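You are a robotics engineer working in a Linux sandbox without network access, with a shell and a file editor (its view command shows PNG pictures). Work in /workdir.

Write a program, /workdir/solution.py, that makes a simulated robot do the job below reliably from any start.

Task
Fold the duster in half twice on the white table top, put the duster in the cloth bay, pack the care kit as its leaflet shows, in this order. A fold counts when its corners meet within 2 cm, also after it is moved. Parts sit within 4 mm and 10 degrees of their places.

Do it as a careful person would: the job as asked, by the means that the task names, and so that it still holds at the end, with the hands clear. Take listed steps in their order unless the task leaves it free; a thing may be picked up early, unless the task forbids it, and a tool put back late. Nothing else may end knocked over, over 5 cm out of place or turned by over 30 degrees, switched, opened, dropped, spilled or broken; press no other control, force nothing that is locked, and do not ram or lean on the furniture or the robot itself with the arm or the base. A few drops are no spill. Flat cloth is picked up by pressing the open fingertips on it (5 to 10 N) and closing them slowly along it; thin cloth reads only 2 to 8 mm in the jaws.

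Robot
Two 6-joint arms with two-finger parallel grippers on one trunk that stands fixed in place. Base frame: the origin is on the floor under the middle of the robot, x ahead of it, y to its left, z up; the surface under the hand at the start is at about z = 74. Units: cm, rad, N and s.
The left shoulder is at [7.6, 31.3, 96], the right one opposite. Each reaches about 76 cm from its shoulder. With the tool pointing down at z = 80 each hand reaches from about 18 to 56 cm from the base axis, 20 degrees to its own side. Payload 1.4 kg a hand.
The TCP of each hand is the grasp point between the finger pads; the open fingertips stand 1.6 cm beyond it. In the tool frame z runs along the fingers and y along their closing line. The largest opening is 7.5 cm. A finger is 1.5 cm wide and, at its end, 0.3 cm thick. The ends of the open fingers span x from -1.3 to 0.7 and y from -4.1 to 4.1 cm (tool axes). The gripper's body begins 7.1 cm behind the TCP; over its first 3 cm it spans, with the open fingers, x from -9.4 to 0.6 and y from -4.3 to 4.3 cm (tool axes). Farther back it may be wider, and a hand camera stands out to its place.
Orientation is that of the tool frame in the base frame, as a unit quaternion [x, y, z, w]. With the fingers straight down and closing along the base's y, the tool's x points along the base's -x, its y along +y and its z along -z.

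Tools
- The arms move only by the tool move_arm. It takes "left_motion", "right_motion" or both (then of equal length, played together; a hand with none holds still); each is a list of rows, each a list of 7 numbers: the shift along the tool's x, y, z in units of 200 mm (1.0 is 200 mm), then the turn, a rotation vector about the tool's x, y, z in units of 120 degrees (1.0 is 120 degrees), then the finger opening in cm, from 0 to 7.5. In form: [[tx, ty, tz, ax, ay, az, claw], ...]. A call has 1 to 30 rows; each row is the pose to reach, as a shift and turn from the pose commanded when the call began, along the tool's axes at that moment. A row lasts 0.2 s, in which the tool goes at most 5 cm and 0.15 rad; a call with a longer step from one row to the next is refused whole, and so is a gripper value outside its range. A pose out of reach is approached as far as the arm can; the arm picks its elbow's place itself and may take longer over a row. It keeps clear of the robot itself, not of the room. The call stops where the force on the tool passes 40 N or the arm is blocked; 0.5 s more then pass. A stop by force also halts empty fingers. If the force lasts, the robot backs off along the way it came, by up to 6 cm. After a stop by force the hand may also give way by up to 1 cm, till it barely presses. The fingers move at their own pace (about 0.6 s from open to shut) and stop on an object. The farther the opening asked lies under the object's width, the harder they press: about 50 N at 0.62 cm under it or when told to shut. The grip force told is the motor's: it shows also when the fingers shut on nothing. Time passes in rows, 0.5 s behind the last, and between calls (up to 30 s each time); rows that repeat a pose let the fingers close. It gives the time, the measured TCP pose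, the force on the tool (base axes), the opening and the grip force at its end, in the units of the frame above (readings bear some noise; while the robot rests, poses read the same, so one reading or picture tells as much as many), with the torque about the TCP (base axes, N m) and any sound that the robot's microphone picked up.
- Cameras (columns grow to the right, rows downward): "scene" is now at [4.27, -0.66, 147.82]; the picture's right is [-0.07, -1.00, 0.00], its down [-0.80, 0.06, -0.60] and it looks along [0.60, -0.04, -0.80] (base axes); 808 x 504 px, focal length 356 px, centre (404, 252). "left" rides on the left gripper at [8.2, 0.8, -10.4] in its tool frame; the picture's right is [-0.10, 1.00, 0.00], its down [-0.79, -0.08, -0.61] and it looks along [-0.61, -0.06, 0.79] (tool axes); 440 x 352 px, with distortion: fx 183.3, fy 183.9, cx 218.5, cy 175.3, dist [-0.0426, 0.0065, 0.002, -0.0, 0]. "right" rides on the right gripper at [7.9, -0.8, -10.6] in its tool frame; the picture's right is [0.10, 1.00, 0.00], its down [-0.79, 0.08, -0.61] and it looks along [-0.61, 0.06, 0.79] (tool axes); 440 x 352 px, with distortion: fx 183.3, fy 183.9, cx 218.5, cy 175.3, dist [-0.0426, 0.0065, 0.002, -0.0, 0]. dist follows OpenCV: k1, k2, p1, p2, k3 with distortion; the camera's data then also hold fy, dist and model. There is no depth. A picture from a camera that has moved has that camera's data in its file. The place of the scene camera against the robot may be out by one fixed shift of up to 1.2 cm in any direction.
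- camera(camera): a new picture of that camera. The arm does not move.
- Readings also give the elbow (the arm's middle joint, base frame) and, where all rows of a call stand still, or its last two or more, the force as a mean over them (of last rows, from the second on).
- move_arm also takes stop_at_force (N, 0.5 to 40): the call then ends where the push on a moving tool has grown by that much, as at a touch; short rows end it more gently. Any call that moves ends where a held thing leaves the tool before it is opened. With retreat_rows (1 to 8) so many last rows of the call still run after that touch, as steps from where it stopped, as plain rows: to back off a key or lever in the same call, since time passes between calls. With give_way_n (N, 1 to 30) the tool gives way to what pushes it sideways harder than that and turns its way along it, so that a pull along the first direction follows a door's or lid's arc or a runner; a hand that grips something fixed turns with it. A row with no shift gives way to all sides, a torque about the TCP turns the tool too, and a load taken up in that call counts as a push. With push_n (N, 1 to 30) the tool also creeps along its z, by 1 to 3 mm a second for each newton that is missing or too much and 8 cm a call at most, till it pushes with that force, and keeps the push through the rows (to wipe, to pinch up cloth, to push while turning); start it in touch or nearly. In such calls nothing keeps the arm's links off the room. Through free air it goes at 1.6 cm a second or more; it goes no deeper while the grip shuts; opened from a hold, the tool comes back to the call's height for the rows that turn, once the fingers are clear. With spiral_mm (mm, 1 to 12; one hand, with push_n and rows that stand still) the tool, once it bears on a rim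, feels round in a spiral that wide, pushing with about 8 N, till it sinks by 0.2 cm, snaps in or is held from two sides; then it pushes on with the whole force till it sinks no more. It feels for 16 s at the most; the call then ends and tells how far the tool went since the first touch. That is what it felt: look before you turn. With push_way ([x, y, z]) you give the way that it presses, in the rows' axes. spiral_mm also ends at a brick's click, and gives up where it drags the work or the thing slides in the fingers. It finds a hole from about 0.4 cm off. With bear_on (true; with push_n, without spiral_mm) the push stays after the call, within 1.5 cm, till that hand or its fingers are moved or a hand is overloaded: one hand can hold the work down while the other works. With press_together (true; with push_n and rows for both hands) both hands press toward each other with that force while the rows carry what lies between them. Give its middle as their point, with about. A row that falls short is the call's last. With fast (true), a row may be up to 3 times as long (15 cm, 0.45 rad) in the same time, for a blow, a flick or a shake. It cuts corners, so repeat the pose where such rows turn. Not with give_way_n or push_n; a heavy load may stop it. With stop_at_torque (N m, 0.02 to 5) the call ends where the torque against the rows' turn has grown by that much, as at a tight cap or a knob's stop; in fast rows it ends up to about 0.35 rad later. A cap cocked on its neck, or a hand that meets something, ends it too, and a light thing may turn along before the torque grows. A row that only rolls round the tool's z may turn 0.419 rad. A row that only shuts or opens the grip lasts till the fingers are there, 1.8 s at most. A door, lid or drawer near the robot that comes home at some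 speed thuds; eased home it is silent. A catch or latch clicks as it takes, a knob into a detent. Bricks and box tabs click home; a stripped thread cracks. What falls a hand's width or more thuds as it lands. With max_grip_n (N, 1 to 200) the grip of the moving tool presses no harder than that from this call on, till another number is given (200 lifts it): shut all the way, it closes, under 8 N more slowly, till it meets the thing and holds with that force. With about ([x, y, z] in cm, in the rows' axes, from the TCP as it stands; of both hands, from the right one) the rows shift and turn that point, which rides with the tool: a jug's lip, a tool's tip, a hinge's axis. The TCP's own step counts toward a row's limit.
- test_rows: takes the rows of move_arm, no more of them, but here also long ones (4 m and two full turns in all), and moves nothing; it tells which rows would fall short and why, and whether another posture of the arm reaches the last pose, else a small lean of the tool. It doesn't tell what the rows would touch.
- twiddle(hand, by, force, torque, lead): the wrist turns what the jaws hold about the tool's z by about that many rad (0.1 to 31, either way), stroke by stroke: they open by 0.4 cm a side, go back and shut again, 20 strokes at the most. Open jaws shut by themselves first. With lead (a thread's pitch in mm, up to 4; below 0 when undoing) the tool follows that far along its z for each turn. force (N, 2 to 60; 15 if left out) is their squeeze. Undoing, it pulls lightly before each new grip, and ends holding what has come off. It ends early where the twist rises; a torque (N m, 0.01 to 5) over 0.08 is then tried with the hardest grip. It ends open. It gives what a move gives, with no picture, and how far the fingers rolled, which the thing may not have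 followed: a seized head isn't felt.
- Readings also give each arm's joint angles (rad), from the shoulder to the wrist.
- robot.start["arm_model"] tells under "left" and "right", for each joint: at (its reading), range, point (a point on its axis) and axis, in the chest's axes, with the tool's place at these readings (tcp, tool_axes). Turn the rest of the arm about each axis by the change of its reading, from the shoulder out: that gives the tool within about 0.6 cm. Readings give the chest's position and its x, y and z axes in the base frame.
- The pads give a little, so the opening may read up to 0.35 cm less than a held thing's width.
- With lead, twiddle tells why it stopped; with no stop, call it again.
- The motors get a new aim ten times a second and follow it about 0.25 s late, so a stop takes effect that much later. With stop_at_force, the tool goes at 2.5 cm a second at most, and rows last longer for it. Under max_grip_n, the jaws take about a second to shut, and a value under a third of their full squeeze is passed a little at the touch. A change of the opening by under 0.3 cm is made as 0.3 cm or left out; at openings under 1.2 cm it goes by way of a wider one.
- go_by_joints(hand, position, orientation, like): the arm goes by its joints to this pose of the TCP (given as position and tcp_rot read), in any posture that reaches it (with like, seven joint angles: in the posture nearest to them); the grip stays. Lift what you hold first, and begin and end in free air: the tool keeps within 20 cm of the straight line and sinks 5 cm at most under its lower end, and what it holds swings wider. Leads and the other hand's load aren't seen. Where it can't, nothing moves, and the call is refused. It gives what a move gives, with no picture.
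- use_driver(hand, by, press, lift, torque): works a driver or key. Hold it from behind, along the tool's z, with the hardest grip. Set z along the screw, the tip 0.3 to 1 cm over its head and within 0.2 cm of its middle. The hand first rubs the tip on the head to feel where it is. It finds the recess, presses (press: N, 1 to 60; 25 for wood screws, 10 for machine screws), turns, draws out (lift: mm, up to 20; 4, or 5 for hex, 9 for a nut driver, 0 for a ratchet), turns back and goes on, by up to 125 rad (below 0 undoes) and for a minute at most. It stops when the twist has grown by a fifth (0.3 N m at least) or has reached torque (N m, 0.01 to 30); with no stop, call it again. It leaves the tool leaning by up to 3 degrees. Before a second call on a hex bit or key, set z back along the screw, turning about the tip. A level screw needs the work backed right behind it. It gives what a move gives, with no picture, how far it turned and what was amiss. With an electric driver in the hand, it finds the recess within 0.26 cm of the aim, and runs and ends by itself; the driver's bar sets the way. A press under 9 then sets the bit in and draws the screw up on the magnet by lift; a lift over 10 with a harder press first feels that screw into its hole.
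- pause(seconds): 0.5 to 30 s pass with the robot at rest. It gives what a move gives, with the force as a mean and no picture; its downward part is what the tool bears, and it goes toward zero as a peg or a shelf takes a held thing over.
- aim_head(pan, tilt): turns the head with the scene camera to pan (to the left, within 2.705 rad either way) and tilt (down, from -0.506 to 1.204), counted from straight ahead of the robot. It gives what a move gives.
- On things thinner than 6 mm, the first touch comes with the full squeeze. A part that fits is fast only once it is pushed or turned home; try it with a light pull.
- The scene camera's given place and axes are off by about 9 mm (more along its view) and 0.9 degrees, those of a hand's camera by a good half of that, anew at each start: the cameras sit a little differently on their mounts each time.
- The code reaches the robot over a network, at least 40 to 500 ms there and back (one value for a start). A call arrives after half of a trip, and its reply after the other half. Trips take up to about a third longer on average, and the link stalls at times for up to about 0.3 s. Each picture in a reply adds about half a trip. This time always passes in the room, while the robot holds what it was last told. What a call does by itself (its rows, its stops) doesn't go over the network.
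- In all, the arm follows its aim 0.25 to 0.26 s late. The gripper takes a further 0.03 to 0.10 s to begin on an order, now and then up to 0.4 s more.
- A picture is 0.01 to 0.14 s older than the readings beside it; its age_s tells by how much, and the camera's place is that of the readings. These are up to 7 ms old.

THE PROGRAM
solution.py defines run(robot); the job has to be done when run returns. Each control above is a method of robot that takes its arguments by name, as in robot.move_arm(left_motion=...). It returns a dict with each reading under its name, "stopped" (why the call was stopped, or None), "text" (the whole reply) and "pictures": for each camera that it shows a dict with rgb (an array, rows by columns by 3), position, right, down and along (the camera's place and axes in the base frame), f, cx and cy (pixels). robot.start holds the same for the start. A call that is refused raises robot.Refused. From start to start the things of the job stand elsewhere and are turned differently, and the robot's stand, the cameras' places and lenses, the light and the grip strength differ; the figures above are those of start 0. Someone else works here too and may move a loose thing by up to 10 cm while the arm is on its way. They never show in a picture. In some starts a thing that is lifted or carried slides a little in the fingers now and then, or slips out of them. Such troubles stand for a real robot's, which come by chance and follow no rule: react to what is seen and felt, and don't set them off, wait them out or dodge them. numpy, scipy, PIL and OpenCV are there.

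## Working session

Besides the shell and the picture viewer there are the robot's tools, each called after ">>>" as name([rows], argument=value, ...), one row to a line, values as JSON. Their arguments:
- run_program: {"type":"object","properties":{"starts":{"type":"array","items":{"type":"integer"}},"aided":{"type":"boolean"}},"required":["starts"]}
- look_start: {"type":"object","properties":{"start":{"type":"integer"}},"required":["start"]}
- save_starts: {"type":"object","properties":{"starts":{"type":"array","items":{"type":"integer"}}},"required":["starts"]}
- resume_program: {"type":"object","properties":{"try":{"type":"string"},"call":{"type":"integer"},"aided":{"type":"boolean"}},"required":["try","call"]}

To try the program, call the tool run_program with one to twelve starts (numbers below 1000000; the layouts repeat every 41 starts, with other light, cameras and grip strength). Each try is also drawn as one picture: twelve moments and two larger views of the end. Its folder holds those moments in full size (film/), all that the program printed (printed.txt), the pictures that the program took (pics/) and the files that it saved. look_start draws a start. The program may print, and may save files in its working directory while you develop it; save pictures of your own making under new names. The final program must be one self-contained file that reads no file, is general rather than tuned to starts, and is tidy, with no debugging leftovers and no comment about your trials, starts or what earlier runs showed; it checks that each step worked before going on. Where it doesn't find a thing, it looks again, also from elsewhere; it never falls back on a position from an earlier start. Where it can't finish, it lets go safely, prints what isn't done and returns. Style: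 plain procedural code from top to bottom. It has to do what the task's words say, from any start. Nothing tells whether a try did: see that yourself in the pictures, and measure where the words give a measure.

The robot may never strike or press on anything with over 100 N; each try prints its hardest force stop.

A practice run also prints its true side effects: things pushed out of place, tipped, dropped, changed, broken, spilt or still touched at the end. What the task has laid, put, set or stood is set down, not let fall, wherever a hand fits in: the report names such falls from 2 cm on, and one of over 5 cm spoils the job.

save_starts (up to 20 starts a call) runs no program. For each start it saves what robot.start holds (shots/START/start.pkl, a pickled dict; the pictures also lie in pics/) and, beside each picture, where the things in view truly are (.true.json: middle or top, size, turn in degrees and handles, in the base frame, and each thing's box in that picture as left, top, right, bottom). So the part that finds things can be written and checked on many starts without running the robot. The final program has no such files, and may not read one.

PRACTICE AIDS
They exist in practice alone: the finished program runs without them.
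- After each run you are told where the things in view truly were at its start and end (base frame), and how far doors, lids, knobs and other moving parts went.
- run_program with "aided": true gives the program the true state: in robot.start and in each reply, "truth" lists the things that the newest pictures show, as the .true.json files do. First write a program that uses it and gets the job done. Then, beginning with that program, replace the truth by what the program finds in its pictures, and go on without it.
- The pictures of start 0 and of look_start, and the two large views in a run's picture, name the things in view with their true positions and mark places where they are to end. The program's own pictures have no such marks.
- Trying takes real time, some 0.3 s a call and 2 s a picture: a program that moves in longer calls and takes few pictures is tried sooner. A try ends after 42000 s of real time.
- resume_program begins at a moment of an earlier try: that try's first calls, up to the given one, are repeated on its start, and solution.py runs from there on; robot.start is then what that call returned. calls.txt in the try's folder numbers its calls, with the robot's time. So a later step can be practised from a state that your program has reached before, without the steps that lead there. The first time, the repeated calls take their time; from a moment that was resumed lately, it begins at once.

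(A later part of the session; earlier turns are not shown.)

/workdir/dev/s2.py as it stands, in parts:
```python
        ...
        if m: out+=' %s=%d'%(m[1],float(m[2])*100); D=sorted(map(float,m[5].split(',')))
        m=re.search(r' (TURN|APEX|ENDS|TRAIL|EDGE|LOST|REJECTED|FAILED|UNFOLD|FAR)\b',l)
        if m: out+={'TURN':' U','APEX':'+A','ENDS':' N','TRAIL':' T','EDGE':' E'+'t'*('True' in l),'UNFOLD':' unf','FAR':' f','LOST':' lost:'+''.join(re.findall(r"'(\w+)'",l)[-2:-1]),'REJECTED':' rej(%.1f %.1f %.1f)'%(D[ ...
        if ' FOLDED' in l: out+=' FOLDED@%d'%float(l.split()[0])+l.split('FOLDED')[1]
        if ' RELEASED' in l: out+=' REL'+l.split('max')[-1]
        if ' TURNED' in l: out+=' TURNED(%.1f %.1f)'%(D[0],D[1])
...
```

>>> run_program(starts=[109,91,101,104,92,89,99,82,86,95,105,112], aided=true)

```text
start 109: the program ran to its end; ended at 2915 s after 1654 calls; force stops 0; side effects: none; picture: runs/213_start109/film.png
truly, at the start (base frame, cm): duster middle [54.5, 1.3, 76.3], its own corners [[49.1, 1.2, 74.2], [53.0, -9.9, 74.2], [48.7, -0.9, 78.9], [57.4, 14.3, 74.1]], 21% lying open; cloth bay top [54.5, -34.5, 74.4], turned -90.0 degrees; worktop oil bottle middle [33.4, 36.7, 79.6], turned 6.0 degrees; green beeswax tin middle [75.8, 16.6, 76.3], turned 53.0 degrees; touch up pot middle [41.9, 45.9, 76.9], turned 140.0 degrees; cork block middle [46.6, 16.9, 77.7], turned 144.0 degrees; brown filler stick middle [50.7, 47.1, 77.0], turned -57.0 degrees; white filler stick middle [60.2, 21.7, 77.0], turned -4.0 degrees; black filler stick middle [54.6, 24.5, 77.0], turned -82.0 degrees; yellow filler stick middle [71.2, 33.4, 77.0], turned -77.0 degrees; care kit caddy middle [48.1, -34.5, 75.7], turned -90.0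 degrees
truly, at the end (base frame, cm): duster middle [49.5, 1.1, 74.6], its own corners [[53.1, 17.6, 75.1], [41.0, 2.8, 74.8], [54.8, -19.5, 74.5], [35.2, -1.9, 75.1]], 52% lying open; white table top top [61.0, -2.0, 74.0], turned -90.0 degrees; cloth bay top [54.5, -34.5, 74.4], turned -90.0 degrees; worktop oil bottle middle [33.4, 36.7, 79.6], turned 6.0 degrees; green beeswax tin middle [54.6, 30.9, 76.3], turned 107.0 degrees; touch up pot middle [41.9, 45.9, 76.9], turned 140.0 degrees; cork block middle [44.8, 34.2, 77.7], turned -175.0 degrees; brown filler stick middle [50.7, 47.1, 77.0], turned -57.0 degrees; white filler stick middle [34.4, 26.7, 77.0], turned -8.0 degrees; black filler stick middle [32.5, 48.0, 77.0], turned -57.0 degrees; yellow filler stick middle [71.2, 33.4, 77.0], turned -77.0 degrees; care kit caddy middle [48.2, -34.5, 75.7], turned -90.0 degrees; folded shorts middle [46.0, 78.8, 76.4], turned -89.0 degrees

start 91: the program ran to its end; ended at 2995 s after 1665 calls; force stops 0; side effects: none; picture: runs/213_start91/film.png
truly, at the start (base frame, cm): duster middle [46.4, -18.3, 76.2], its own corners [[41.6, -18.1, 74.1], [44.7, -27.9, 74.1], [39.1, -16.8, 77.1], [54.7, -7.0, 74.1]], 21% lying open; white table top top [51.0, -17.0, 74.0], turned -90.0 degrees; cloth bay top [44.5, -49.5, 74.4], turned -90.0 degrees; worktop oil bottle middle [61.0, 15.2, 79.6], turned 125.0 degrees; green beeswax tin middle [61.8, 27.5, 76.3], turned -39.0 degrees; touch up pot middle [48.6, 19.8, 76.9], turned 40.0 degrees; cork block middle [43.2, 5.3, 77.7], turned 29.0 degrees; brown filler stick middle [38.8, 16.2, 77.0], turned -14.0 degrees; white filler stick middle [54.3, 7.5, 77.0], turned 112.0 degrees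; black filler stick middle [33.5, 22.1, 77.0], turned -97.0 degrees; yellow filler stick middle [37.0, -0.3, 77.0], turned 32.0 degrees; folded shorts middle [36.0, 63.8, 76.4], turned -89.0 degrees; folded shorts middle [35.4, 62.9, 74.8], turned -91.0 degrees; care kit caddy middle [38.1, -49.5, 75.7], turned -90.0 degrees; level middle [56.5, 70.0, 75.8], turned -84.0 degrees
truly, at the end (base frame, cm): duster middle [45.8, -1.9, 74.5], its own corners [[49.5, 18.3, 74.1], [39.2, -2.0, 74.3], [48.5, -19.7, 74.1], [31.8, -3.7, 75.9]], 53% lying open; white table top top [51.0, -17.0, 74.0], turned -90.0 degrees; cloth bay top [44.5, -49.5, 74.4], turned -90.0 degrees; worktop oil bottle middle [32.8, 35.5, 79.6], turned 153.0 degrees; green beeswax tin middle [61.8, 27.5, 76.3], turned -39.0 degrees; touch up pot middle [45.4, 26.8, 76.9], turned 51.0 degrees; cork block middle [51.7, 34.1, 77.7], turned 95.0 degrees; brown filler stick middle [27.7, 28.2, 77.0], turned -4.0 degrees; white filler stick middle [32.1, 28.4, 77.0], turned 177.0 degrees; black filler stick middle [42.4, 35.5, 77.0], turned -81.0 degrees; yellow filler stick middle [36.6, 26.5, 77.0], turned 84.0 degrees; care kit caddy middle [38.1, -49.5, 75.7], turned -90.0 degrees; folded shorts middle [36.0, 63.8, 76.4], turned -89.0 degrees; folded shorts middle [35.4, 62.9, 74.8], turned -91.0 degrees

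start 101: the program ran to its end; ended at 2990 s after 1751 calls; force stops 0; side effects: none; picture: runs/213_start101/film.png
truly, at the start (base frame, cm): duster middle [38.8, -13.2, 76.4], its own corners [[33.3, -15.1, 74.1], [42.2, -20.6, 74.1], [32.4, -17.3, 76.2], [33.2, -2.7, 74.1]], 21% lying open; white table top top [51.0, -12.0, 74.0], turned -90.0 degrees; cloth bay top [44.5, -44.5, 74.4], turned -90.0 degrees; worktop oil bottle middle [29.2, 7.9, 79.6], turned 62.0 degrees; green beeswax tin middle [35.1, 36.2, 76.3], turned -107.0 degrees; touch up pot middle [64.1, 17.1, 76.9], turned 35.0 degrees; cork block middle [43.6, 33.5, 77.7], turned 102.0 degrees; brown filler stick middle [60.0, 7.6, 77.0], turned -118.0 degrees; white filler stick middle [46.5, 17.9, 77.0], turned 102.0 degrees; black filler stick middle [39.0, 10.3, 77.0], turned -2.0 degrees; yellow filler stick middle [20.8, 27.5, 77.0], turned -172.0 degrees; care kit caddy middle [38.1, -44.5, 75.7], turned -90.0 degrees; folded shorts middle [36.0, 68.8, 76.4], turned -89.0 degrees; folded shorts middle [35.4, 67.9, 74.8], turned -91.0 degrees
truly, at the end (base frame, cm): duster middle [41.7, -0.8, 74.1], its own corners [[55.6, -16.6, 74.2], [56.6, 12.4, 75.4], [28.2, 14.9, 74.1], [28.2, -12.6, 74.1]], 99% lying open; white table top top [51.0, -12.0, 74.0], turned -90.0 degrees; cloth bay top [44.5, -44.5, 74.4], turned -90.0 degrees; worktop oil bottle middle [51.4, 40.8, 79.6], turned 121.0 degrees; green beeswax tin middle [35.1, 36.2, 76.3], turned -107.0 degrees; touch up pot middle [28.9, 40.6, 76.9], turned 69.0 degrees; cork block middle [43.6, 33.5, 77.7], turned 102.0 degrees; brown filler stick middle [40.6, 40.4, 77.0], turned -73.0 degrees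; white filler stick middle [38.1, 25.5, 77.0], turned 82.0 degrees; black filler stick middle [29.0, 28.6, 77.0], turned -3.0 degrees; yellow filler stick middle [20.8, 27.5, 77.0], turned -172.0 degrees; care kit caddy middle [38.1, -44.5, 75.7], turned -90.0 degrees; folded shorts middle [36.0, 68.8, 76.4], turned -89.0 degrees; folded shorts middle [35.4, 67.9, 74.8], turned -91.0 degrees

start 104: the program ran to its end; ended at 2943 s after 1691 calls; force stops 0; side effects: none; picture: runs/213_start104/film.png
truly, at the start (base frame, cm): duster middle [48.8, -9.8, 76.4], its own corners [[44.4, -7.8, 74.9], [46.9, -21.5, 75.1], [45.6, -10.7, 80.6], [50.1, 3.1, 76.5]], 22% lying open; white table top top [56.0, -7.0, 74.0], turned -90.0 degrees; cloth bay top [49.5, -39.5, 74.4], turned -90.0 degrees; worktop oil bottle middle [30.3, 25.2, 79.6], turned 85.0 degrees; green beeswax tin middle [41.5, 39.2, 76.3], turned 171.0 degrees; touch up pot middle [37.7, 5.1, 76.9], turned -25.0 degrees; cork block middle [55.1, 32.4, 77.7], turned 25.0 degrees; brown filler stick middle [34.9, 37.5, 77.0], turned -121.0 degrees; white filler stick middle [62.1, 17.8, 77.0], turned -123.0 degrees; black filler stick middle [48.6, 20.5, 77.0], turned -83.0 degrees; yellow filler stick middle [29.5, 10.2, 77.0], turned -44.0 degrees; care kit caddy middle [43.1, -39.5, 75.7], turned -90.0 degrees
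truly, at the end (base frame, cm): duster middle [45.1, -1.9, 74.5], its own corners [[49.0, 19.7, 75.4], [32.2, -2.1, 74.1], [49.1, -21.1, 74.9], [36.8, -5.7, 74.1]], 44% lying open; white table top top [56.0, -7.0, 74.0], turned -90.0 degrees; cloth bay top [49.5, -39.5, 74.4], turned -90.0 degrees; worktop oil bottle middle [27.9, 44.3, 79.6], turned 130.0 degrees; green beeswax tin middle [41.5, 39.2, 76.3], turned 171.0 degrees; touch up pot middle [36.9, 27.7, 76.9], turned 3.0 degrees; cork block middle [55.1, 32.4, 77.7], turned 25.0 degrees; brown filler stick middle [34.9, 37.5, 77.0], turned -121.0 degrees; white filler stick middle [45.8, 29.1, 77.0], turned -91.0 degrees; black filler stick middle [35.2, 44.2, 77.0], turned -63.0 degrees; yellow filler stick middle [28.1, 32.3, 77.0], turned 7.0 degrees; care kit caddy middle [43.1, -39.5, 75.7], turned -90.0 degrees; folded shorts middle [41.0, 73.8, 76.4], turned -89.0 degrees; folded shorts middle [40.4, 72.9, 74.8], turned -91.0 degrees

start 92: the program ran to its end; ended at 3024 s after 1676 calls; force stops 0; side effects: none; picture: runs/213_start92/film.png
truly, at the start (base frame, cm): duster middle [39.9, -7.0, 76.3], its own corners [[34.7, -8.7, 74.1], [41.4, -16.6, 75.3], [36.0, -10.6, 79.5], [35.4, 5.1, 74.1]], 21% lying open; white table top top [46.0, -7.0, 74.0], turned -90.0 degrees; cloth bay top [39.5, -39.5, 74.4], turned -90.0 degrees; worktop oil bottle middle [27.1, 5.6, 79.6], turned 21.0 degrees; green beeswax tin middle [48.8, 10.0, 76.3], turned -19.0 degrees; touch up pot middle [46.0, 39.6, 76.9], turned -38.0 degrees; cork block middle [46.6, 29.1, 77.7], turned -125.0 degrees; brown filler stick middle [41.7, 12.6, 77.0], turned -108.0 degrees; white filler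 stick middle [26.1, 14.0, 77.0], turned -1.0 degrees; black filler stick middle [27.5, 44.1, 77.0], turned 13.0 degrees; yellow filler stick middle [32.0, 14.4, 77.0], turned -100.0 degrees; care kit caddy middle [33.1, -39.5, 75.7], turned -90.0 degrees; folded shorts middle [31.0, 73.8, 76.4], turned -89.0 degrees; folded shorts middle [30.4, 72.9, 74.8], turned -91.0 degrees; care kit leaflet middle [65.0, -37.2, 87.3], turned -89.0 degrees
truly, at the end (base frame, cm): duster middle [39.9, -3.3, 74.2], its own corners [[49.4, -17.7, 74.3], [49.7, 9.3, 76.6], [24.9, 10.3, 75.0], [27.7, -18.1, 75.2]], 88% lying open; white table top top [46.0, -7.0, 74.0], turned -90.0 degrees; cloth bay top [42.6, -39.8, 74.4], turned -91.0 degrees; worktop oil bottle middle [34.7, 36.5, 79.6], turned 84.0 degrees; green beeswax tin middle [56.7, 35.1, 76.3], turned 12.0 degrees; touch up pot middle [46.0, 39.6, 76.9], turned -38.0 degrees; cork block middle [46.6, 29.1, 77.7], turned -125.0 degrees; brown filler stick middle [39.0, 30.6, 77.0], turned -89.0 degrees; white filler stick middle [36.2, 45.6, 77.0], turned 28.0 degrees; black filler stick middle [27.5, 44.1, 77.0], turned 13.0 degrees; yellow filler stick middle [31.7, 27.6, 77.0], turned -95.0 degrees; care kit caddy middle [36.3, -39.7, 75.7], turned -91.0 degrees; folded shorts middle [31.0, 73.8, 76.4], turned -89.0 degrees; folded shorts middle [30.4, 72.9, 74.8], turned -91.0 degrees

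start 89: the program ran to its end; ended at 3039 s after 1713 calls; force stops 0; side effects: none; picture: runs/213_start89/film.png
truly, at the start (base frame, cm): duster middle [38.2, -7.2, 76.0], its own corners [[35.4, -12.6, 74.1], [43.7, -16.1, 74.1], [33.9, -11.5, 77.5], [33.6, 4.1, 74.1]], 21% lying open; white table top top [46.0, -7.0, 74.0], turned -90.0 degrees; cloth bay top [39.5, -39.5, 74.4], turned -90.0 degrees; worktop oil bottle middle [22.2, 23.3, 79.6], turned 63.0 degrees; green beeswax tin middle [23.9, 35.4, 76.3], turned 66.0 degrees; touch up pot middle [40.4, 30.3, 76.9], turned -177.0 degrees; cork block middle [49.1, 24.3, 77.7], turned 154.0 degrees; brown filler stick middle [41.5, 24.4, 77.0], turned 149.0 degrees; white filler stick middle [53.2, 8.3, 77.0], turned -5.0 degrees; black filler stick middle [36.1, 15.5, 77.0], turned 90.0 degrees; yellow filler stick middle [22.9, 12.4, 77.0], turned -117.0 degrees; folded shorts middle [31.0, 73.8, 76.4], turned -89.0 degrees; care kit caddy middle [33.1, -39.5, 75.7], turned -90.0 degrees; folded shorts middle [30.4, 72.9, 74.8], turned -91.0 degrees; care kit leaflet middle [66.0, -35.8, 87.3], turned -98.0 degrees
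truly, at the end (base frame, cm): duster middle [44.6, -1.6, 74.3], its own corners [[53.0, -15.8, 74.2], [34.8, -15.7, 75.1], [33.5, 12.2, 74.1], [54.4, 12.8, 74.2]], 82% lying open; white table top top [46.0, -7.0, 74.0], turned -90.0 degrees; cloth bay top [43.1, -39.7, 74.4], turned -92.0 degrees; worktop oil bottle middle [34.3, 39.6, 79.6], turned 128.0 degrees; green beeswax tin middle [23.9, 35.4, 76.3], turned 66.0 degrees; touch up pot middle [40.4, 30.3, 76.9], turned -177.0 degrees; cork block middle [50.8, 30.7, 77.7], turned -179.0 degrees; brown filler stick middle [41.5, 24.4, 77.0], turned 149.0 degrees; white filler stick middle [28.0, 45.9, 77.0], turned 36.0 degrees; black filler stick middle [43.3, 38.2, 77.0], turned 103.0 degrees; yellow filler stick middle [31.4, 29.2, 77.0], turned -91.0 degrees; care kit caddy middle [36.8, -39.5, 75.7], turned -92.0 degrees; folded shorts middle [31.0, 73.8, 76.4], turned -89.0 degrees; folded shorts middle [30.4, 72.9, 74.8], turned -91.0 degrees

start 99: the program ran to its end; ended at 3300 s after 1695 calls; force stops 0; side effects: none; picture: runs/213_start99/film.png
truly, at the start (base frame, cm): duster middle [43.4, 9.2, 76.2], its own corners [[39.3, 7.1, 74.1], [45.1, -2.2, 74.1], [39.2, 3.6, 77.7], [44.3, 22.1, 74.4]], 21% lying open; white table top top [61.0, 3.0, 74.0], turned -90.0 degrees; cloth bay top [54.5, -29.5, 74.4], turned -90.0 degrees; worktop oil bottle middle [69.7, 15.0, 79.6], turned 161.0 degrees; green beeswax tin middle [58.2, 37.2, 76.3], turned -173.0 degrees; touch up pot middle [43.2, 54.0, 76.9], turned -123.0 degrees; cork block middle [35.6, 25.1, 77.7], turned -32.0 degrees; brown filler stick middle [56.8, 15.1, 77.0], turned -97.0 degrees; white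 filler stick middle [49.6, 35.0, 77.0], turned 3.0 degrees; black filler stick middle [35.5, 35.7, 77.0], turned -104.0 degrees; yellow filler stick middle [45.0, 34.7, 77.0], turned 88.0 degrees; care kit caddy middle [48.1, -29.5, 75.7], turned -90.0 degrees; folded shorts middle [46.0, 83.8, 76.4], turned -89.0 degrees; folded shorts middle [45.4, 83.0, 74.8], turned -91.0 degrees
truly, at the end (base frame, cm): duster middle [54.4, -30.6, 74.8], its own corners [[47.6, -23.9, 74.5], [47.9, -24.0, 75.0], [47.3, -23.8, 75.1], [47.3, -24.0, 75.2]], 26% lying open; white table top top [61.0, 3.0, 74.0], turned -90.0 degrees; cloth bay top [54.6, -29.8, 74.4], turned -90.0 degrees; worktop oil bottle middle [39.6, -22.9, 80.0], turned 159.0 degrees; green beeswax tin middle [39.7, -29.7, 76.7], turned 88.0 degrees; touch up pot middle [39.6, -36.5, 77.3], turned 100.0 degrees; cork block middle [33.3, -29.8, 78.1], turned 90.0 degrees; brown filler stick middle [33.2, -35.2, 77.4], turned 90.0 degrees; white filler stick middle [33.4, -20.6, 77.4], turned 0.0 degrees; black filler stick middle [33.3, -39.0, 77.4], turned -180.0 degrees; yellow filler stick middle [33.3, -24.3, 77.4], turned 90.0 degrees; care kit caddy middle [48.2, -29.8, 75.7], turned -90.0 degrees

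start 82: the program ran to its end; ended at 2950 s after 1567 calls; force stops 0; side effects: none; picture: runs/213_start82/film.png
truly, at the start (base frame, cm): duster middle [44.5, -1.4, 76.1], its own corners [[39.5, -3.5, 74.1], [48.4, -9.6, 74.1], [40.3, -5.3, 78.1], [39.3, 10.0, 74.1]], 23% lying open; white table top top [56.0, -2.0, 74.0], turned -90.0 degrees; cloth bay top [49.5, -34.5, 74.4], turned -90.0 degrees; worktop oil bottle middle [46.2, 33.6, 79.6], turned 90.0 degrees; green beeswax tin middle [58.2, 34.9, 76.3], turned -35.0 degrees; touch up pot middle [26.5, 37.8, 76.9], turned 155.0 degrees; cork block middle [39.4, 33.1, 77.7], turned 136.0 degrees; brown filler stick middle [29.1, 11.7, 77.0], turned -33.0 degrees; white filler stick middle [59.6, 14.6, 77.0], turned 73.0 degrees; black filler stick middle [40.8, 16.8, 77.0], turned -26.0 degrees; yellow filler stick middle [50.0, 24.0, 77.0], turned 122.0 degrees; care kit caddy middle [43.1, -34.5, 75.7], turned -90.0 degrees; folded shorts middle [41.0, 78.8, 76.4], turned -89.0 degrees; folded shorts middle [40.4, 77.9, 74.8], turned -91.0 degrees
truly, at the end (base frame, cm): duster middle [40.9, 0.6, 74.1], its own corners [[26.3, 14.9, 74.1], [53.9, 13.6, 75.2], [55.1, -14.2, 75.1], [26.4, -13.6, 75.1]], 96% lying open; white table top top [56.0, -2.0, 74.0], turned -90.0 degrees; cloth bay top [49.5, -34.5, 74.4], turned -90.0 degrees; worktop oil bottle middle [46.2, 33.6, 79.6], turned 90.0 degrees; green beeswax tin middle [58.2, 34.9, 76.3], turned -35.0 degrees; touch up pot middle [26.5, 37.8, 76.9], turned 155.0 degrees; cork block middle [39.4, 33.1, 77.7], turned 136.0 degrees; brown filler stick middle [33.7, 41.9, 77.0], turned 24.0 degrees; white filler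 stick middle [40.9, 44.8, 77.0], turned 113.0 degrees; black filler stick middle [30.6, 29.9, 77.0], turned -1.0 degrees; yellow filler stick middle [27.7, 47.9, 77.0], turned 129.0 degrees; care kit caddy middle [43.1, -34.5, 75.7], turned -90.0 degrees; folded shorts middle [41.0, 78.8, 76.4], turned -89.0 degrees; folded shorts middle [40.4, 77.9, 74.8], turned -91.0 degrees

start 86: the program ran to its end; ended at 2969 s after 1811 calls; force stops 0; side effects: none; picture: runs/213_start86/film.png
truly, at the start (base frame, cm): duster middle [40.5, -19.1, 76.1], its own corners [[37.0, -22.6, 74.1], [45.7, -28.6, 74.9], [37.5, -24.2, 78.6], [35.1, -7.2, 74.1]], 21% lying open; white table top top [51.0, -17.0, 74.0], turned -90.0 degrees; cloth bay top [44.5, -49.5, 74.4], turned -90.0 degrees; worktop oil bottle middle [32.6, -2.7, 79.6], turned 57.0 degrees; green beeswax tin middle [22.9, -3.2, 76.3], turned 127.0 degrees; touch up pot middle [28.3, 30.3, 76.9], turned 30.0 degrees; cork block middle [47.9, 3.0, 77.7], turned -7.0 degrees; brown filler stick middle [61.2, 21.8, 77.0], turned 145.0 degrees; white filler stick middle [22.6, 9.9, 77.0], turned 152.0 degrees; black filler stick middle [50.2, 10.1, 77.0], turned 86.0 degrees; yellow filler stick middle [38.6, 20.3, 77.0], turned -48.0 degrees; folded shorts middle [36.0, 63.8, 76.4], turned -89.0 degrees; folded shorts middle [35.4, 62.9, 74.8], turned -91.0 degrees; care kit caddy middle [38.1, -49.5, 75.7], turned -90.0 degrees; level middle [56.5, 70.0, 75.8], turned -84.0 degrees; care kit leaflet middle [67.3, -46.7, 87.3], turned -90.0 degrees
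truly, at the end (base frame, cm): duster middle [42.1, -3.0, 74.2], its own corners [[29.6, -18.4, 75.3], [55.9, -15.6, 75.9], [55.8, 12.6, 75.1], [26.9, 10.8, 74.1]], 98% lying open; white table top top [51.0, -17.0, 74.0], turned -90.0 degrees; cloth bay top [44.5, -49.5, 74.4], turned -90.0 degrees; worktop oil bottle middle [36.4, 36.0, 79.6], turned 119.0 degrees; green beeswax tin middle [51.5, 28.9, 76.3], turned 171.0 degrees; touch up pot middle [28.3, 30.3, 76.9], turned 30.0 degrees; cork block middle [58.5, 36.2, 77.7], turned 7.0 degrees; brown filler stick middle [28.6, 35.0, 77.0], turned -123.0 degrees; white filler stick middle [41.2, 28.2, 77.0], turned 177.0 degrees; black filler stick middle [34.6, 28.3, 77.0], turned 87.0 degrees; yellow filler stick middle [45.5, 35.7, 77.0], turned 6.0 degrees; care kit caddy middle [38.1, -49.5, 75.7], turned -90.0 degrees; folded shorts middle [36.0, 63.8, 76.4], turned -89.0 degrees; folded shorts middle [35.4, 62.9, 74.8], turned -91.0 degrees

start 95: the program ran to its end; ended at 2534 s after 1484 calls; force stops 0; side effects: none; picture: runs/213_start95/film.png
truly, at the start (base frame, cm): duster middle [40.3, -5.9, 76.1], its own corners [[36.4, -9.4, 74.1], [45.4, -14.4, 74.1], [36.1, -11.2, 77.9], [33.3, 4.3, 74.1]], 22% lying open; white table top top [56.0, -7.0, 74.0], turned -90.0 degrees; cloth bay top [49.5, -39.5, 74.4], turned -90.0 degrees; worktop oil bottle middle [68.9, 29.8, 79.6], turned -76.0 degrees; green beeswax tin middle [40.9, 44.3, 76.3], turned 132.0 degrees; touch up pot middle [67.2, 3.7, 76.9], turned -157.0 degrees; cork block middle [40.9, 20.5, 77.7], turned 104.0 degrees; brown filler stick middle [60.2, 23.1, 77.0], turned 45.0 degrees; white filler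 stick middle [30.2, 6.6, 77.0], turned 34.0 degrees; black filler stick middle [46.2, 13.8, 77.0], turned 19.0 degrees; yellow filler stick middle [64.4, 13.8, 77.0], turned 48.0 degrees; care kit caddy middle [43.1, -39.5, 75.7], turned -90.0 degrees; folded shorts middle [41.0, 73.8, 76.4], turned -89.0 degrees; folded shorts middle [40.4, 72.9, 74.8], turned -91.0 degrees
truly, at the end (base frame, cm): duster middle [49.6, -40.9, 75.0], its own corners [[41.3, -36.3, 74.5], [41.3, -36.5, 74.5], [41.2, -37.2, 74.5], [41.3, -36.8, 74.6]], 23% lying open; white table top top [56.0, -7.0, 74.0], turned -90.0 degrees; cloth bay top [49.5, -39.5, 74.4], turned -90.0 degrees; worktop oil bottle middle [34.4, -32.6, 80.0], turned 143.0 degrees; green beeswax tin middle [34.4, -39.4, 76.7], turned -3.0 degrees; touch up pot middle [34.6, -46.2, 77.3], turned 144.0 degrees; cork block middle [28.2, -39.4, 78.1], turned -90.0 degrees; brown filler stick middle [28.3, -44.9, 77.4], turned -90.0 degrees; white filler stick middle [28.3, -30.4, 77.4], turned 0.0 degrees; black filler stick middle [28.2, -48.6, 77.4], turned -90.0 degrees; yellow filler stick middle [28.3, -34.1, 77.4], turned 90.0 degrees; care kit caddy middle [43.2, -39.5, 75.7], turned -90.0 degrees; folded shorts middle [41.0, 73.8, 76.4], turned -89.0 degrees; folded shorts middle [40.4, 72.9, 74.8], turned -91.0 degrees

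start 105: the program ran to its end; ended at 2819 s after 1627 calls; force stops 0; side effects: none; picture: runs/213_start105/film.png
truly, at the start (base frame, cm): duster middle [51.5, 1.9, 76.2], its own corners [[46.2, 2.4, 74.1], [51.0, -9.8, 74.1], [46.0, -0.5, 78.6], [55.7, 14.9, 74.1]], 21% lying open; white table top top [61.0, 3.0, 74.0], turned -90.0 degrees; cloth bay top [54.5, -29.5, 74.4], turned -90.0 degrees; worktop oil bottle middle [56.4, 50.0, 79.6], turned -177.0 degrees; green beeswax tin middle [46.0, 35.2, 76.3], turned 57.0 degrees; touch up pot middle [62.8, 34.2, 76.9], turned -38.0 degrees; cork block middle [41.5, 19.9, 77.7], turned 49.0 degrees; brown filler stick middle [29.8, 14.0, 77.0], turned -86.0 degrees; white filler stick middle [44.1, 45.2, 77.0], turned 66.0 degrees; black filler stick middle [38.2, 33.6, 77.0], turned -56.0 degrees; yellow filler stick middle [55.6, 18.5, 77.0], turned 172.0 degrees; care kit caddy middle [48.1, -29.5, 75.7], turned -90.0 degrees
truly, at the end (base frame, cm): duster middle [45.5, 7.6, 74.1], its own corners [[60.3, -6.9, 74.1], [30.9, -6.4, 74.1], [30.9, 22.2, 75.2], [54.9, 18.6, 74.6]], 98% lying open; white table top top [61.0, 3.0, 74.0], turned -90.0 degrees; cloth bay top [54.6, -29.9, 74.4], turned -90.0 degrees; worktop oil bottle middle [56.4, 50.0, 79.6], turned -177.0 degrees; green beeswax tin middle [46.0, 35.2, 76.3], turned 57.0 degrees; touch up pot middle [62.8, 34.2, 76.9], turned -38.0 degrees; cork block middle [36.1, 54.3, 77.7], turned 129.0 degrees; brown filler stick middle [35.9, 43.7, 77.0], turned -65.0 degrees; white filler stick middle [44.1, 45.2, 77.0], turned 66.0 degrees; black filler stick middle [38.2, 33.6, 77.0], turned -56.0 degrees; yellow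 filler stick middle [46.1, 52.7, 77.0], turned -150.0 degrees; care kit caddy middle [48.3, -29.9, 75.7], turned -90.0 degrees

start 112: the program ran to its end; ended at 2644 s after 1784 calls; force stops 0; side effects: none; picture: runs/213_start112/film.png
truly, at the start (base frame, cm): duster middle [50.4, -15.8, 75.9], its own corners [[44.9, -16.0, 74.1], [49.1, -26.1, 74.1], [43.6, -17.9, 77.9], [52.4, -2.7, 74.1]], 22% lying open; white table top top [56.0, -17.0, 74.0], turned -90.0 degrees; cloth bay top [49.5, -49.5, 74.4], turned -90.0 degrees; worktop oil bottle middle [50.7, 19.1, 79.6], turned -134.0 degrees; green beeswax tin middle [32.0, 21.8, 76.3], turned -109.0 degrees; touch up pot middle [43.3, 19.4, 76.9], turned -52.0 degrees; cork block middle [35.8, -6.8, 77.7], turned 93.0 degrees; brown filler stick middle [59.1, 2.7, 77.0], turned 143.0 degrees; white filler stick middle [37.8, 11.3, 77.0], turned 92.0 degrees; black filler stick middle [55.4, 26.3, 77.0], turned -110.0 degrees; yellow filler stick middle [44.6, 7.4, 77.0], turned 163.0 degrees; folded shorts middle [41.0, 63.8, 76.4], turned -89.0 degrees; folded shorts middle [40.4, 62.9, 74.8], turned -91.0 degrees; care kit caddy middle [43.1, -49.5, 75.7], turned -90.0 degrees
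truly, at the end (base frame, cm): duster middle [49.5, -48.8, 75.0], its own corners [[41.9, -43.1, 74.5], [42.7, -42.5, 74.7], [42.5, -41.7, 74.5], [42.1, -43.4, 74.8]], 26% lying open; white table top top [56.0, -17.0, 74.0], turned -90.0 degrees; cloth bay top [49.5, -49.5, 74.4], turned -90.0 degrees; worktop oil bottle middle [34.4, -42.6, 80.0], turned 100.0 degrees; green beeswax tin middle [34.6, -49.4, 76.7], turned 158.0 degrees; touch up pot middle [34.6, -56.2, 77.3], turned 135.0 degrees; cork block middle [28.3, -49.5, 78.1], turned -90.0 degrees; brown filler stick middle [28.3, -54.9, 77.4], turned 0.0 degrees; white filler stick middle [28.3, -40.3, 77.4], turned 0.0 degrees; black filler stick middle [28.3, -58.6, 77.4], turned 90.0 degrees; yellow filler stick middle [28.3, -44.0, 77.4], turned 0.0 degrees; care kit caddy middle [43.2, -49.5, 75.7], turned -90.0 degrees; folded shorts middle [41.0, 63.8, 76.4], turned -89.0 degrees; folded shorts middle [40.4, 62.9, 74.8], turned -91.0 degrees
```

```bash
cd /workdir/dev; sed -i "s/(TURN|APEX/(BRUSHNEAR|TURN|APEX/; s/{'TURN':' U',/{'BRUSHNEAR':' B','TURN':' U',/" s2.py; sed -i "s|^        if ' RELEASED' in l|        if ' VERDICT' in l and ' VERDICT 1' not in l: out+=' [%s/%.1f]'%(l.split()[3],max(map(float,l[l.index('[')+1:-1].split(','))))\n&|" s2.py; python3 s2.py '213*'
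```

```text
82: 10=23 T 13=32 U arm! 16=30 T 19=42 U arm! lost:take_up 22=42 N 24=69 U 27=63 E 35=80 B 36=80 E 44=97 B 45=97 E lost:by_edge 51=95 B body! 52=96 E 60=77 E 68=83 B 69=82 E f 79=92 B 80=91 E 88=85 B 89=86 E f FOLDED@1285 (0.1 0.1 0.2) (-0.2 -0.3 0.0) 1.5 107=48 108=51 TURNED(0.2 0.4) REL 3.5 [3.5/3.5] [4.2/3.7] 128=26 PACKET(3.7) rej(0.6 1.7 3.7) 129=26 T 132=28 N 134=24 T 137=45 Et 145=43 N 147=54 U 151=47 U 154=71 U 157=75 E 165=98 B 166=98 E f FOLDED@2150 (0.2 0.3 0.3) (-0.4 -0.5 0.0) 1.8 184=52 185=50 TURNED(0.4 0.6) lost:second_fold 192=44 TURNED(0.6 3.8) rej(0.6 3.8 28.7) 193=44 U 196=43 U 200=34 U body! lost:turn_out arm! 205=27 T 208=52 U arm! 211=79 E 219=98 B 220=98 E f 230=98 B 231=99 E 239=96
86: 16=21 T 19=41 N 21=43 U 24=56 E 32=99 B 33=98 E 41=100 E f 51=99 B 52=99 E 60=99 B 61=99 E f 71=99 B 72=99 E 80=96 E f 90=97 B 91=99 E 99=100 E f 109=100 B 110=100 E 118=100 E f 128=98 B 129=99 E 137=100 B 138=100 E f 148=99 B 149=100 E 157=98 E f FOLDED@1713 (0.0 -1.5 1.0) (0.0 -0.4 0.1) 2.0 FOLDED@1734 (-0.2 -1.3 1.0) (-0.1 -0.6 0.1) 2.0 181=51 182=51 TURNED(0.6 1.6) REL 2.6 [4.6/3.5] 199=25 PACKET(2.7) rej(0.4 2.0 2.7) 200=25 T 203=36 N lost:by_ends 205=36 T 208=34 N 210=31 T 213=34 N 215=59 Et 223=83 B 224=84 E 232=98 E f 242=99 B body! 243=100 E 251=97 E f 261=98 B 262=98 E 270=96 B 271=97 E 279=93 B 280=96 E 288=98
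89: 12=21 T 15=31 T 18=36 T 21=43 N 23=44 U 26=47 N 28=35 T 31=33 N 33=43 T 36=28 T 39=34 T 42=53 U 47=73 U 50=70 E 58=94 E f 68=95 B 69=96 E 77=98 E f FOLDED@1563 (0.8 -1.2 1.5) (-0.1 -0.6 1.0) 99 92=51 rej(1.2 2.1 29.9) unf 99=92 B 100=93 E f 110=96 B 111=97 E f 121=88 B 122=87 E 130=80 B 131=79 E 139=79 E f 149=81 E f FOLDED@2235 (-1.6 -0.5 0.6) (3.5 0.2 0.4) 4.0 FOLDED@2258 (-1.4 -0.3 0.7) (3.4 0.0 0.2) 3.9 173=46 rej(1.6 3.4 29.1) unf 182=91 B 183=92 E f 193=86 B 194=86 E f 204=84 B 205=84 E f 215=82 E f 225=84 B 226=82 E f 236=82 E f 246=82
91: 16=21 T 19=26 T 22=32 N 24=37 T 27=57 N 29=73 U 32=56 Et 40=70 E f FOLDED@754 (1.5 -0.5 1.2) (1.0 -0.6 0.0) 2.6 FOLDED@775 (1.8 -0.4 0.9) (0.9 -0.5 0.0) 2.0 64=49 65=51 TURNED(0.9 2.0) REL 2.8 [3.9/2.8] [2.7/2.0] 85=28 PACKET(2.0) rej(0.1 0.9 2.0) 86=28 T 89=49 N 91=51 T 94=38 N 96=33 T 99=36 T 102=41 U 105=69 U 108=73 E 116=95 E f FOLDED@1580 (0.5 -1.0 1.1) (0.1 -0.7 0.7) 1.5 134=52 arm! 135=51 TURNED(1.1 1.4) REL 1.1 [1.3/1.1] 152=27 PACKET(1.1) 153=27 PACKET(1.0) 157=26 BAY(0.5)@1760 [inf/0.5] rej(0.1 0.3 0.5) 161=26 T 164=47 U 169=41 N 171=56 U arm! lost:take_up 176=51 N 178=56 U 181=59 E 189=95 B 190=96 E f 200=96 B 201=97 E 209=88 E f 219=99 B 220=99 E f FOLDED@2574 (-2.5 -3.9 1.2) (-6.1 -1.5 1.0) 99 238=51 rej(4.8 6.4 30.5) unf 245=99 E f FOLDED@2732 (2.4 -0.7 0.0) (1.3 0.3 0.2) 2.3 FOLDED@2754 (2.4 -0.6 0.0) (1.2 0.2 0.2) 1.8 269=52 270=51 TURNED(1.2 2.3) REL 16.8 [2.9/16.8] [2.5/16.8] 291=27 PACKET(16.8) rej(2.3 2.3 16.8) 292=27 T 295=53
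92: 12=21 T 15=35 N 17=53 T 20=44 N 22=28 T 25=26 T 28=23 T 31=35 N 33=27 T 36=64 U 39=69 E 47=96 B 48=96 E 56=86 E f 66=95 B 67=96 E f 78=86 B 79=86 E f 89=98 B 90=99 E 99=87 E f 109=100 E 118=88 E f 128=99 B 129=99 E f FOLDED@1999 (0.3 0.4 0.2) (1.5 -1.6 0.1) 1.9 FOLDED@2022 (0.2 0.5 0.1) (1.5 -1.6 0.1) 2.0 153=53 154=51 TURNED(0.9 2.1) REL 6.4 [6.0/6.4] 174=26 PACKET(6.4) rej(1.5 2.4 6.4) 175=26 T 178=30 T 181=33 N 183=48 U 186=52 U 189=69 E 197=80 U 200=79 E 208=96 E 216=86 B 217=86 E f FOLDED@2917 (-5.4 -1.6 0.6) (-7.0 -1.3 0.3) 4.4 235=52 rej(5.7 7.1 31.1) unf 242=88
95: 14=22 T 17=49 U 20=51 U 23=69 E 31=98 E f FOLDED@585 (0.3 0.1 0.8) (0.2 -0.5 0.6) 1.3 49=51 50=51 TURNED(0.7 0.9) REL 1.3 [1.6/1.3] [0.9/1.2] 70=27 PACKET(1.2) 71=27 PACKET(1.1) 75=26 BAY(0.9)@804 [0.8/0.9] rej(0.4 0.5 0.9) 79=26 T 82=50 U 87=43 U 92=43 U arm! 97=31 T 100=44 U 103=43 U 107=40 U 110=50 Et 118=84 E 126=99 E f FOLDED@1738 (0.7 -0.4 0.1) (-0.4 -0.2 0.6) 1.1 144=52 145=51 TURNED(0.5 0.7) REL 0.9 [1.4/0.9] 162=26 PACKET(0.9) 163=27 PACKET(1.1) 167=23 BAY(0.9)@1936 [0.6/0.9] force!
99: 8=21 T 11=27 T 14=56 Et 22=82 B 23=82 E f 33=99 E f FOLDED@659 (0.2 0.1 0.9) (-0.2 0.3 0.9) 1.2 51=51 52=50 TURNED(0.5 1.1) REL 3.8 [1.0/3.7] 69=25 PACKET(3.9) 70=25 PACKET(4.0) 74=24 BAY(4.5)@854 [0.9/4.5] rej(0.6 0.8 4.5) 78=24 T 81=25 T 84=43 U 87=61 U 90=57 U arm! 93=65 E 101=92 E f FOLDED@1334 (0.4 -0.2 0.5) (-1.0 0.2 0.9) 2.2 FOLDED@1358 (0.4 -0.3 0.5) (-1.0 0.2 0.9) 2.1 125=51 126=51 TURNED(0.7 1.5) REL 1.8 [1.4/1.8] 143=26 PACKET(1.8) 144=27 PACKET(1.9) 148=26 BAY(1.6)@1557 [1.4/1.6] [1.0/0.9] rej(0.3 0.7 1.6) 155=26 T 158=41 N 160=41 U 164=37 N 166=35 T 169=33 N 171=34 U 174=49 U 177=34 T 180=42 N 182=71 U 185=56 E 193=98 E f FOLDED@2456 (0.7 -0.2 0.2) (-1.6 1.0 1.0) 2.1 FOLDED@2479 (0.5 -0.2 0.2)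 (-0.9 0.4 0.7) 1.5 217=51 218=51 TURNED(0.7 1.2) REL 1.0 [1.9/1.0] [1.3/1.0] 238=27 PACKET(1.0) 239=27 PACKET(1.0) 243=25 BAY(0.8)@2695 [0.7/0.8]
101: 13=21 T 16=50 U 19=73 E 27=100 E f FOLDED@477 (0.5 0.4 0.4) (0.0 -0.2 0.6) 1.2 45=51 46=52 TURNED(0.5 0.8) REL 2.1 [1.2/2.1] 63=26 PACKET(2.1) 64=27 PACKET(2.1) 68=27 BAY(2.2)@654 [1.2/2.2] rej(0.2 0.9 2.2) 72=27 T 75=39 U ?! 80=47 U 83=60 E 91=97 E f FOLDED@1009 (0.3 0.2 0.3) (0.0 0.0 0.8) 2.4 FOLDED@1030 (0.3 0.1 0.2) (0.0 0.1 0.7) 1.9 115=52 116=51 TURNED(0.4 0.7) REL 0.7 [1.4/0.7] 133=26 PACKET(0.7) 134=27 PACKET(0.9) 138=26 BAY(0.4)@1205 [0.6/0.4] rej(0.1 0.2 0.4) 142=26 T 145=47 U 148=72 E 156=96 E f FOLDED@1481 (0.1 0.3 0.5) (0.0 -0.2 0.1) 0.8 174=52 175=51 TURNED(0.3 0.6) REL 4.1 [3.4/4.1] [3.7/4.0] 199=27 PACKET(4.0) rej(0.4 1.3 4.0) 200=27 T 203=24 T 206=45 U 209=44 N 211=44 U 214=72 U 217=77 U 220=78 E 228=86 B 229=86 E f 239=98 B 240=99 E 248=99 E 257=96 B 258=96 E 266=87 B 267=87 E 275=86 B 276=88 E 284=86 E f 294=99 B 295=100 E 303=99 E f 313=99
104: 13=22 T 16=26 T 19=20 T 22=31 T 25=35 N 27=61 U 31=57 U 34=67 E 42=95 B 43=96 E f 53=86 B 54=86 E 62=99 E f 72=98 B 73=98 E 81=100 E f FOLDED@1119 (1.0 -1.0 0.8) (0.9 -0.3 0.4) 2.1 FOLDED@1139 (1.0 -0.9 0.8) (0.8 -0.4 0.6) 1.9 105=53 106=51 TURNED(1.2 1.5) REL 1.8 [2.8/1.8] [1.8/1.5] 126=26 PACKET(1.5) 127=27 PACKET(1.8) 131=26 BAY(1.5)@1329 [2.7/1.5] [2.7/1.3] rej(0.5 0.6 1.5) 138=26 T 141=52 U 144=77 E 152=99 B 153=100 E f 163=99 E f 173=100 B 174=100 E f FOLDED@1808 (-1.2 -1.9 0.0) (-0.9 -0.4 0.9) 3.3 FOLDED@1828 (-1.2 -1.9 0.0) (-0.6 -0.4 0.5) 3.0 198=51 rej(0.9 2.2 29.7) unf 205=94 B 206=93 E f FOLDED@1996 (0.5 1.0 0.3) (-0.6 0.1 1.3) 1.3 224=51 225=51 TURNED(1.3 1.4) REL 2.3 [3.8/2.3] [3.3/2.3] 246=26 PACKET(2.3) rej(0.1 1.2 2.3) 247=26 T 250=34 N 252=26 T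 255=27 N 257=46 U 261=44 N 263=32 T 266=30 U 269=82 E f FOLDED@2733 (-0.5 -0.6 1.3) (0.3 -0.1 0.9) 1.6 287=51 288=50 TURNED(0.7 1.5) REL 2.7 [2.1/2.7] [2.4/2.5] 308=26 PACKET(2.5) rej(0.4 1.2 2.5) 309=26 T 312=44
105: 8=21 T 11=48 U 14=68 E 22=83 N 24=75 U 27=73 E 35=86 E f FOLDED@522 (0.3 -0.2 0.7) (-0.1 -0.8 0.9) 1.7 53=52 54=51 TURNED(0.6 1.5) REL 4.4 [2.1/4.6] [99/12.6] 74=27 PACKET(12.6) rej(0.5 0.6 12.6) 75=27 T 78=47 Et 86=28 T 89=46 U 92=34 U 97=38 N 99=48 T 102=49 N 104=36 U 109=34 N 111=42 U ?! 114=67 U 117=55 N 119=41 U arm! 124=52 Et 132=78 B 133=82 E 141=98 E 149=83 B 150=85 E f 160=98 E 169=85 B 170=88 E 178=92 E 187=85 B 188=87 E 196=98 E f 206=98 B 207=98 E 215=97 E f 226=94 B 227=96 E 235=97 B 236=97 E 244=98 B 245=99 E 253=98
109: 10=21 T 13=49 U 16=56 Et 24=85 B 25=85 E 33=100 E f FOLDED@489 (1.0 -0.7 1.1) (0.2 1.1 0.1) 3.4 FOLDED@509 (0.9 -0.7 0.9) (0.2 1.0 0.1) 2.5 57=51 rej(1.0 1.5 30.1) unf 64=86 E f FOLDED@645 (0.3 0.6 0.5) (-1.2 0.7 1.3) 2.1 FOLDED@665 (0.2 0.6 0.4) (-0.7 0.6 1.3) 1.9 88=52 89=52 TURNED(0.9 1.5) REL 1.3 [1.6/1.3] [1.8/1.4] 109=26 PACKET(1.4) 110=27 PACKET(1.5) 114=26 BAY(1.1)@852 [1.1/1.1] rej(0.3 0.4 1.1) 118=26 T 121=42 U 126=63 E 134=98 B 135=98 E f FOLDED@1177 (0.5 0.1 0.7) (-0.2 0.7 0.4) 1.1 153=53 154=51 TURNED(0.7 0.9) REL 1.7 [1.6/1.7] [1.7/1.9] 174=28 PACKET(1.9) 175=27 PACKET(1.9) 179=26 BAY(1.0)@1365 [0.9/1.0] rej(0.2 0.3 1.0) 183=26 T 186=43 U 189=41 U 193=41 N 195=68 U 198=60 N 200=59 T 203=43 U arm! 208=44 N 210=30 T 213=68 N 215=90 E 223=85 E f FOLDED@2176 (0.1 -0.6 0.0) (0.5 0.8 1.3) 1.2 241=51 ?! 242=51 TURNED(0.7 1.6) REL 7.6 [4.2/7.6] 261=27 PACKET(7.6) rej(0.2 3.2 7.6) 262=27 T 265=41 U 268=69 U 271=45 U arm! lost:take_up 276=47 N 278=43 T 281=38 N 283=39 U 286=49 N 288=52 T 291=52
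112: 16=22 T 19=37 U arm! 22=36 U 26=30 T 29=43 Et arm! 39=50 U 42=76 U 45=55 Et 53=87 B 54=87 E 62=99 B 63=99 E f 73=86 B 74=87 E f 84=88 E f 94=89 B 95=88 E 103=100 N 105=99 E f FOLDED@1335 (-0.4 -0.5 1.4) (0.2 -0.3 0.1) 1.6 123=53 124=52 TURNED(0.4 1.7) lost:second_fold 130=50 TURNED(0.4 7.0) lost:second_fold 136=50 137=50 TURNED(0.4 6.0) lost:second_fold 143=47 TURNED(0.5 7.2) rej(0.5 7.2 29.9) 144=47 T 147=31 T 150=38 U arm! 153=65 E 161=95 B 162=97 E f 172=87 E f FOLDED@2016 (0.0 0.2 0.1) (0.0 0.1 0.6) 1.7 190=52 191=51 TURNED(0.4 0.7) REL 1.6 [1.5/1.6] 208=27 PACKET(1.6) 209=27 PACKET(1.5) 213=26 BAY(1.7)@2186 [1.7/1.7] [1.6/1.8]
```

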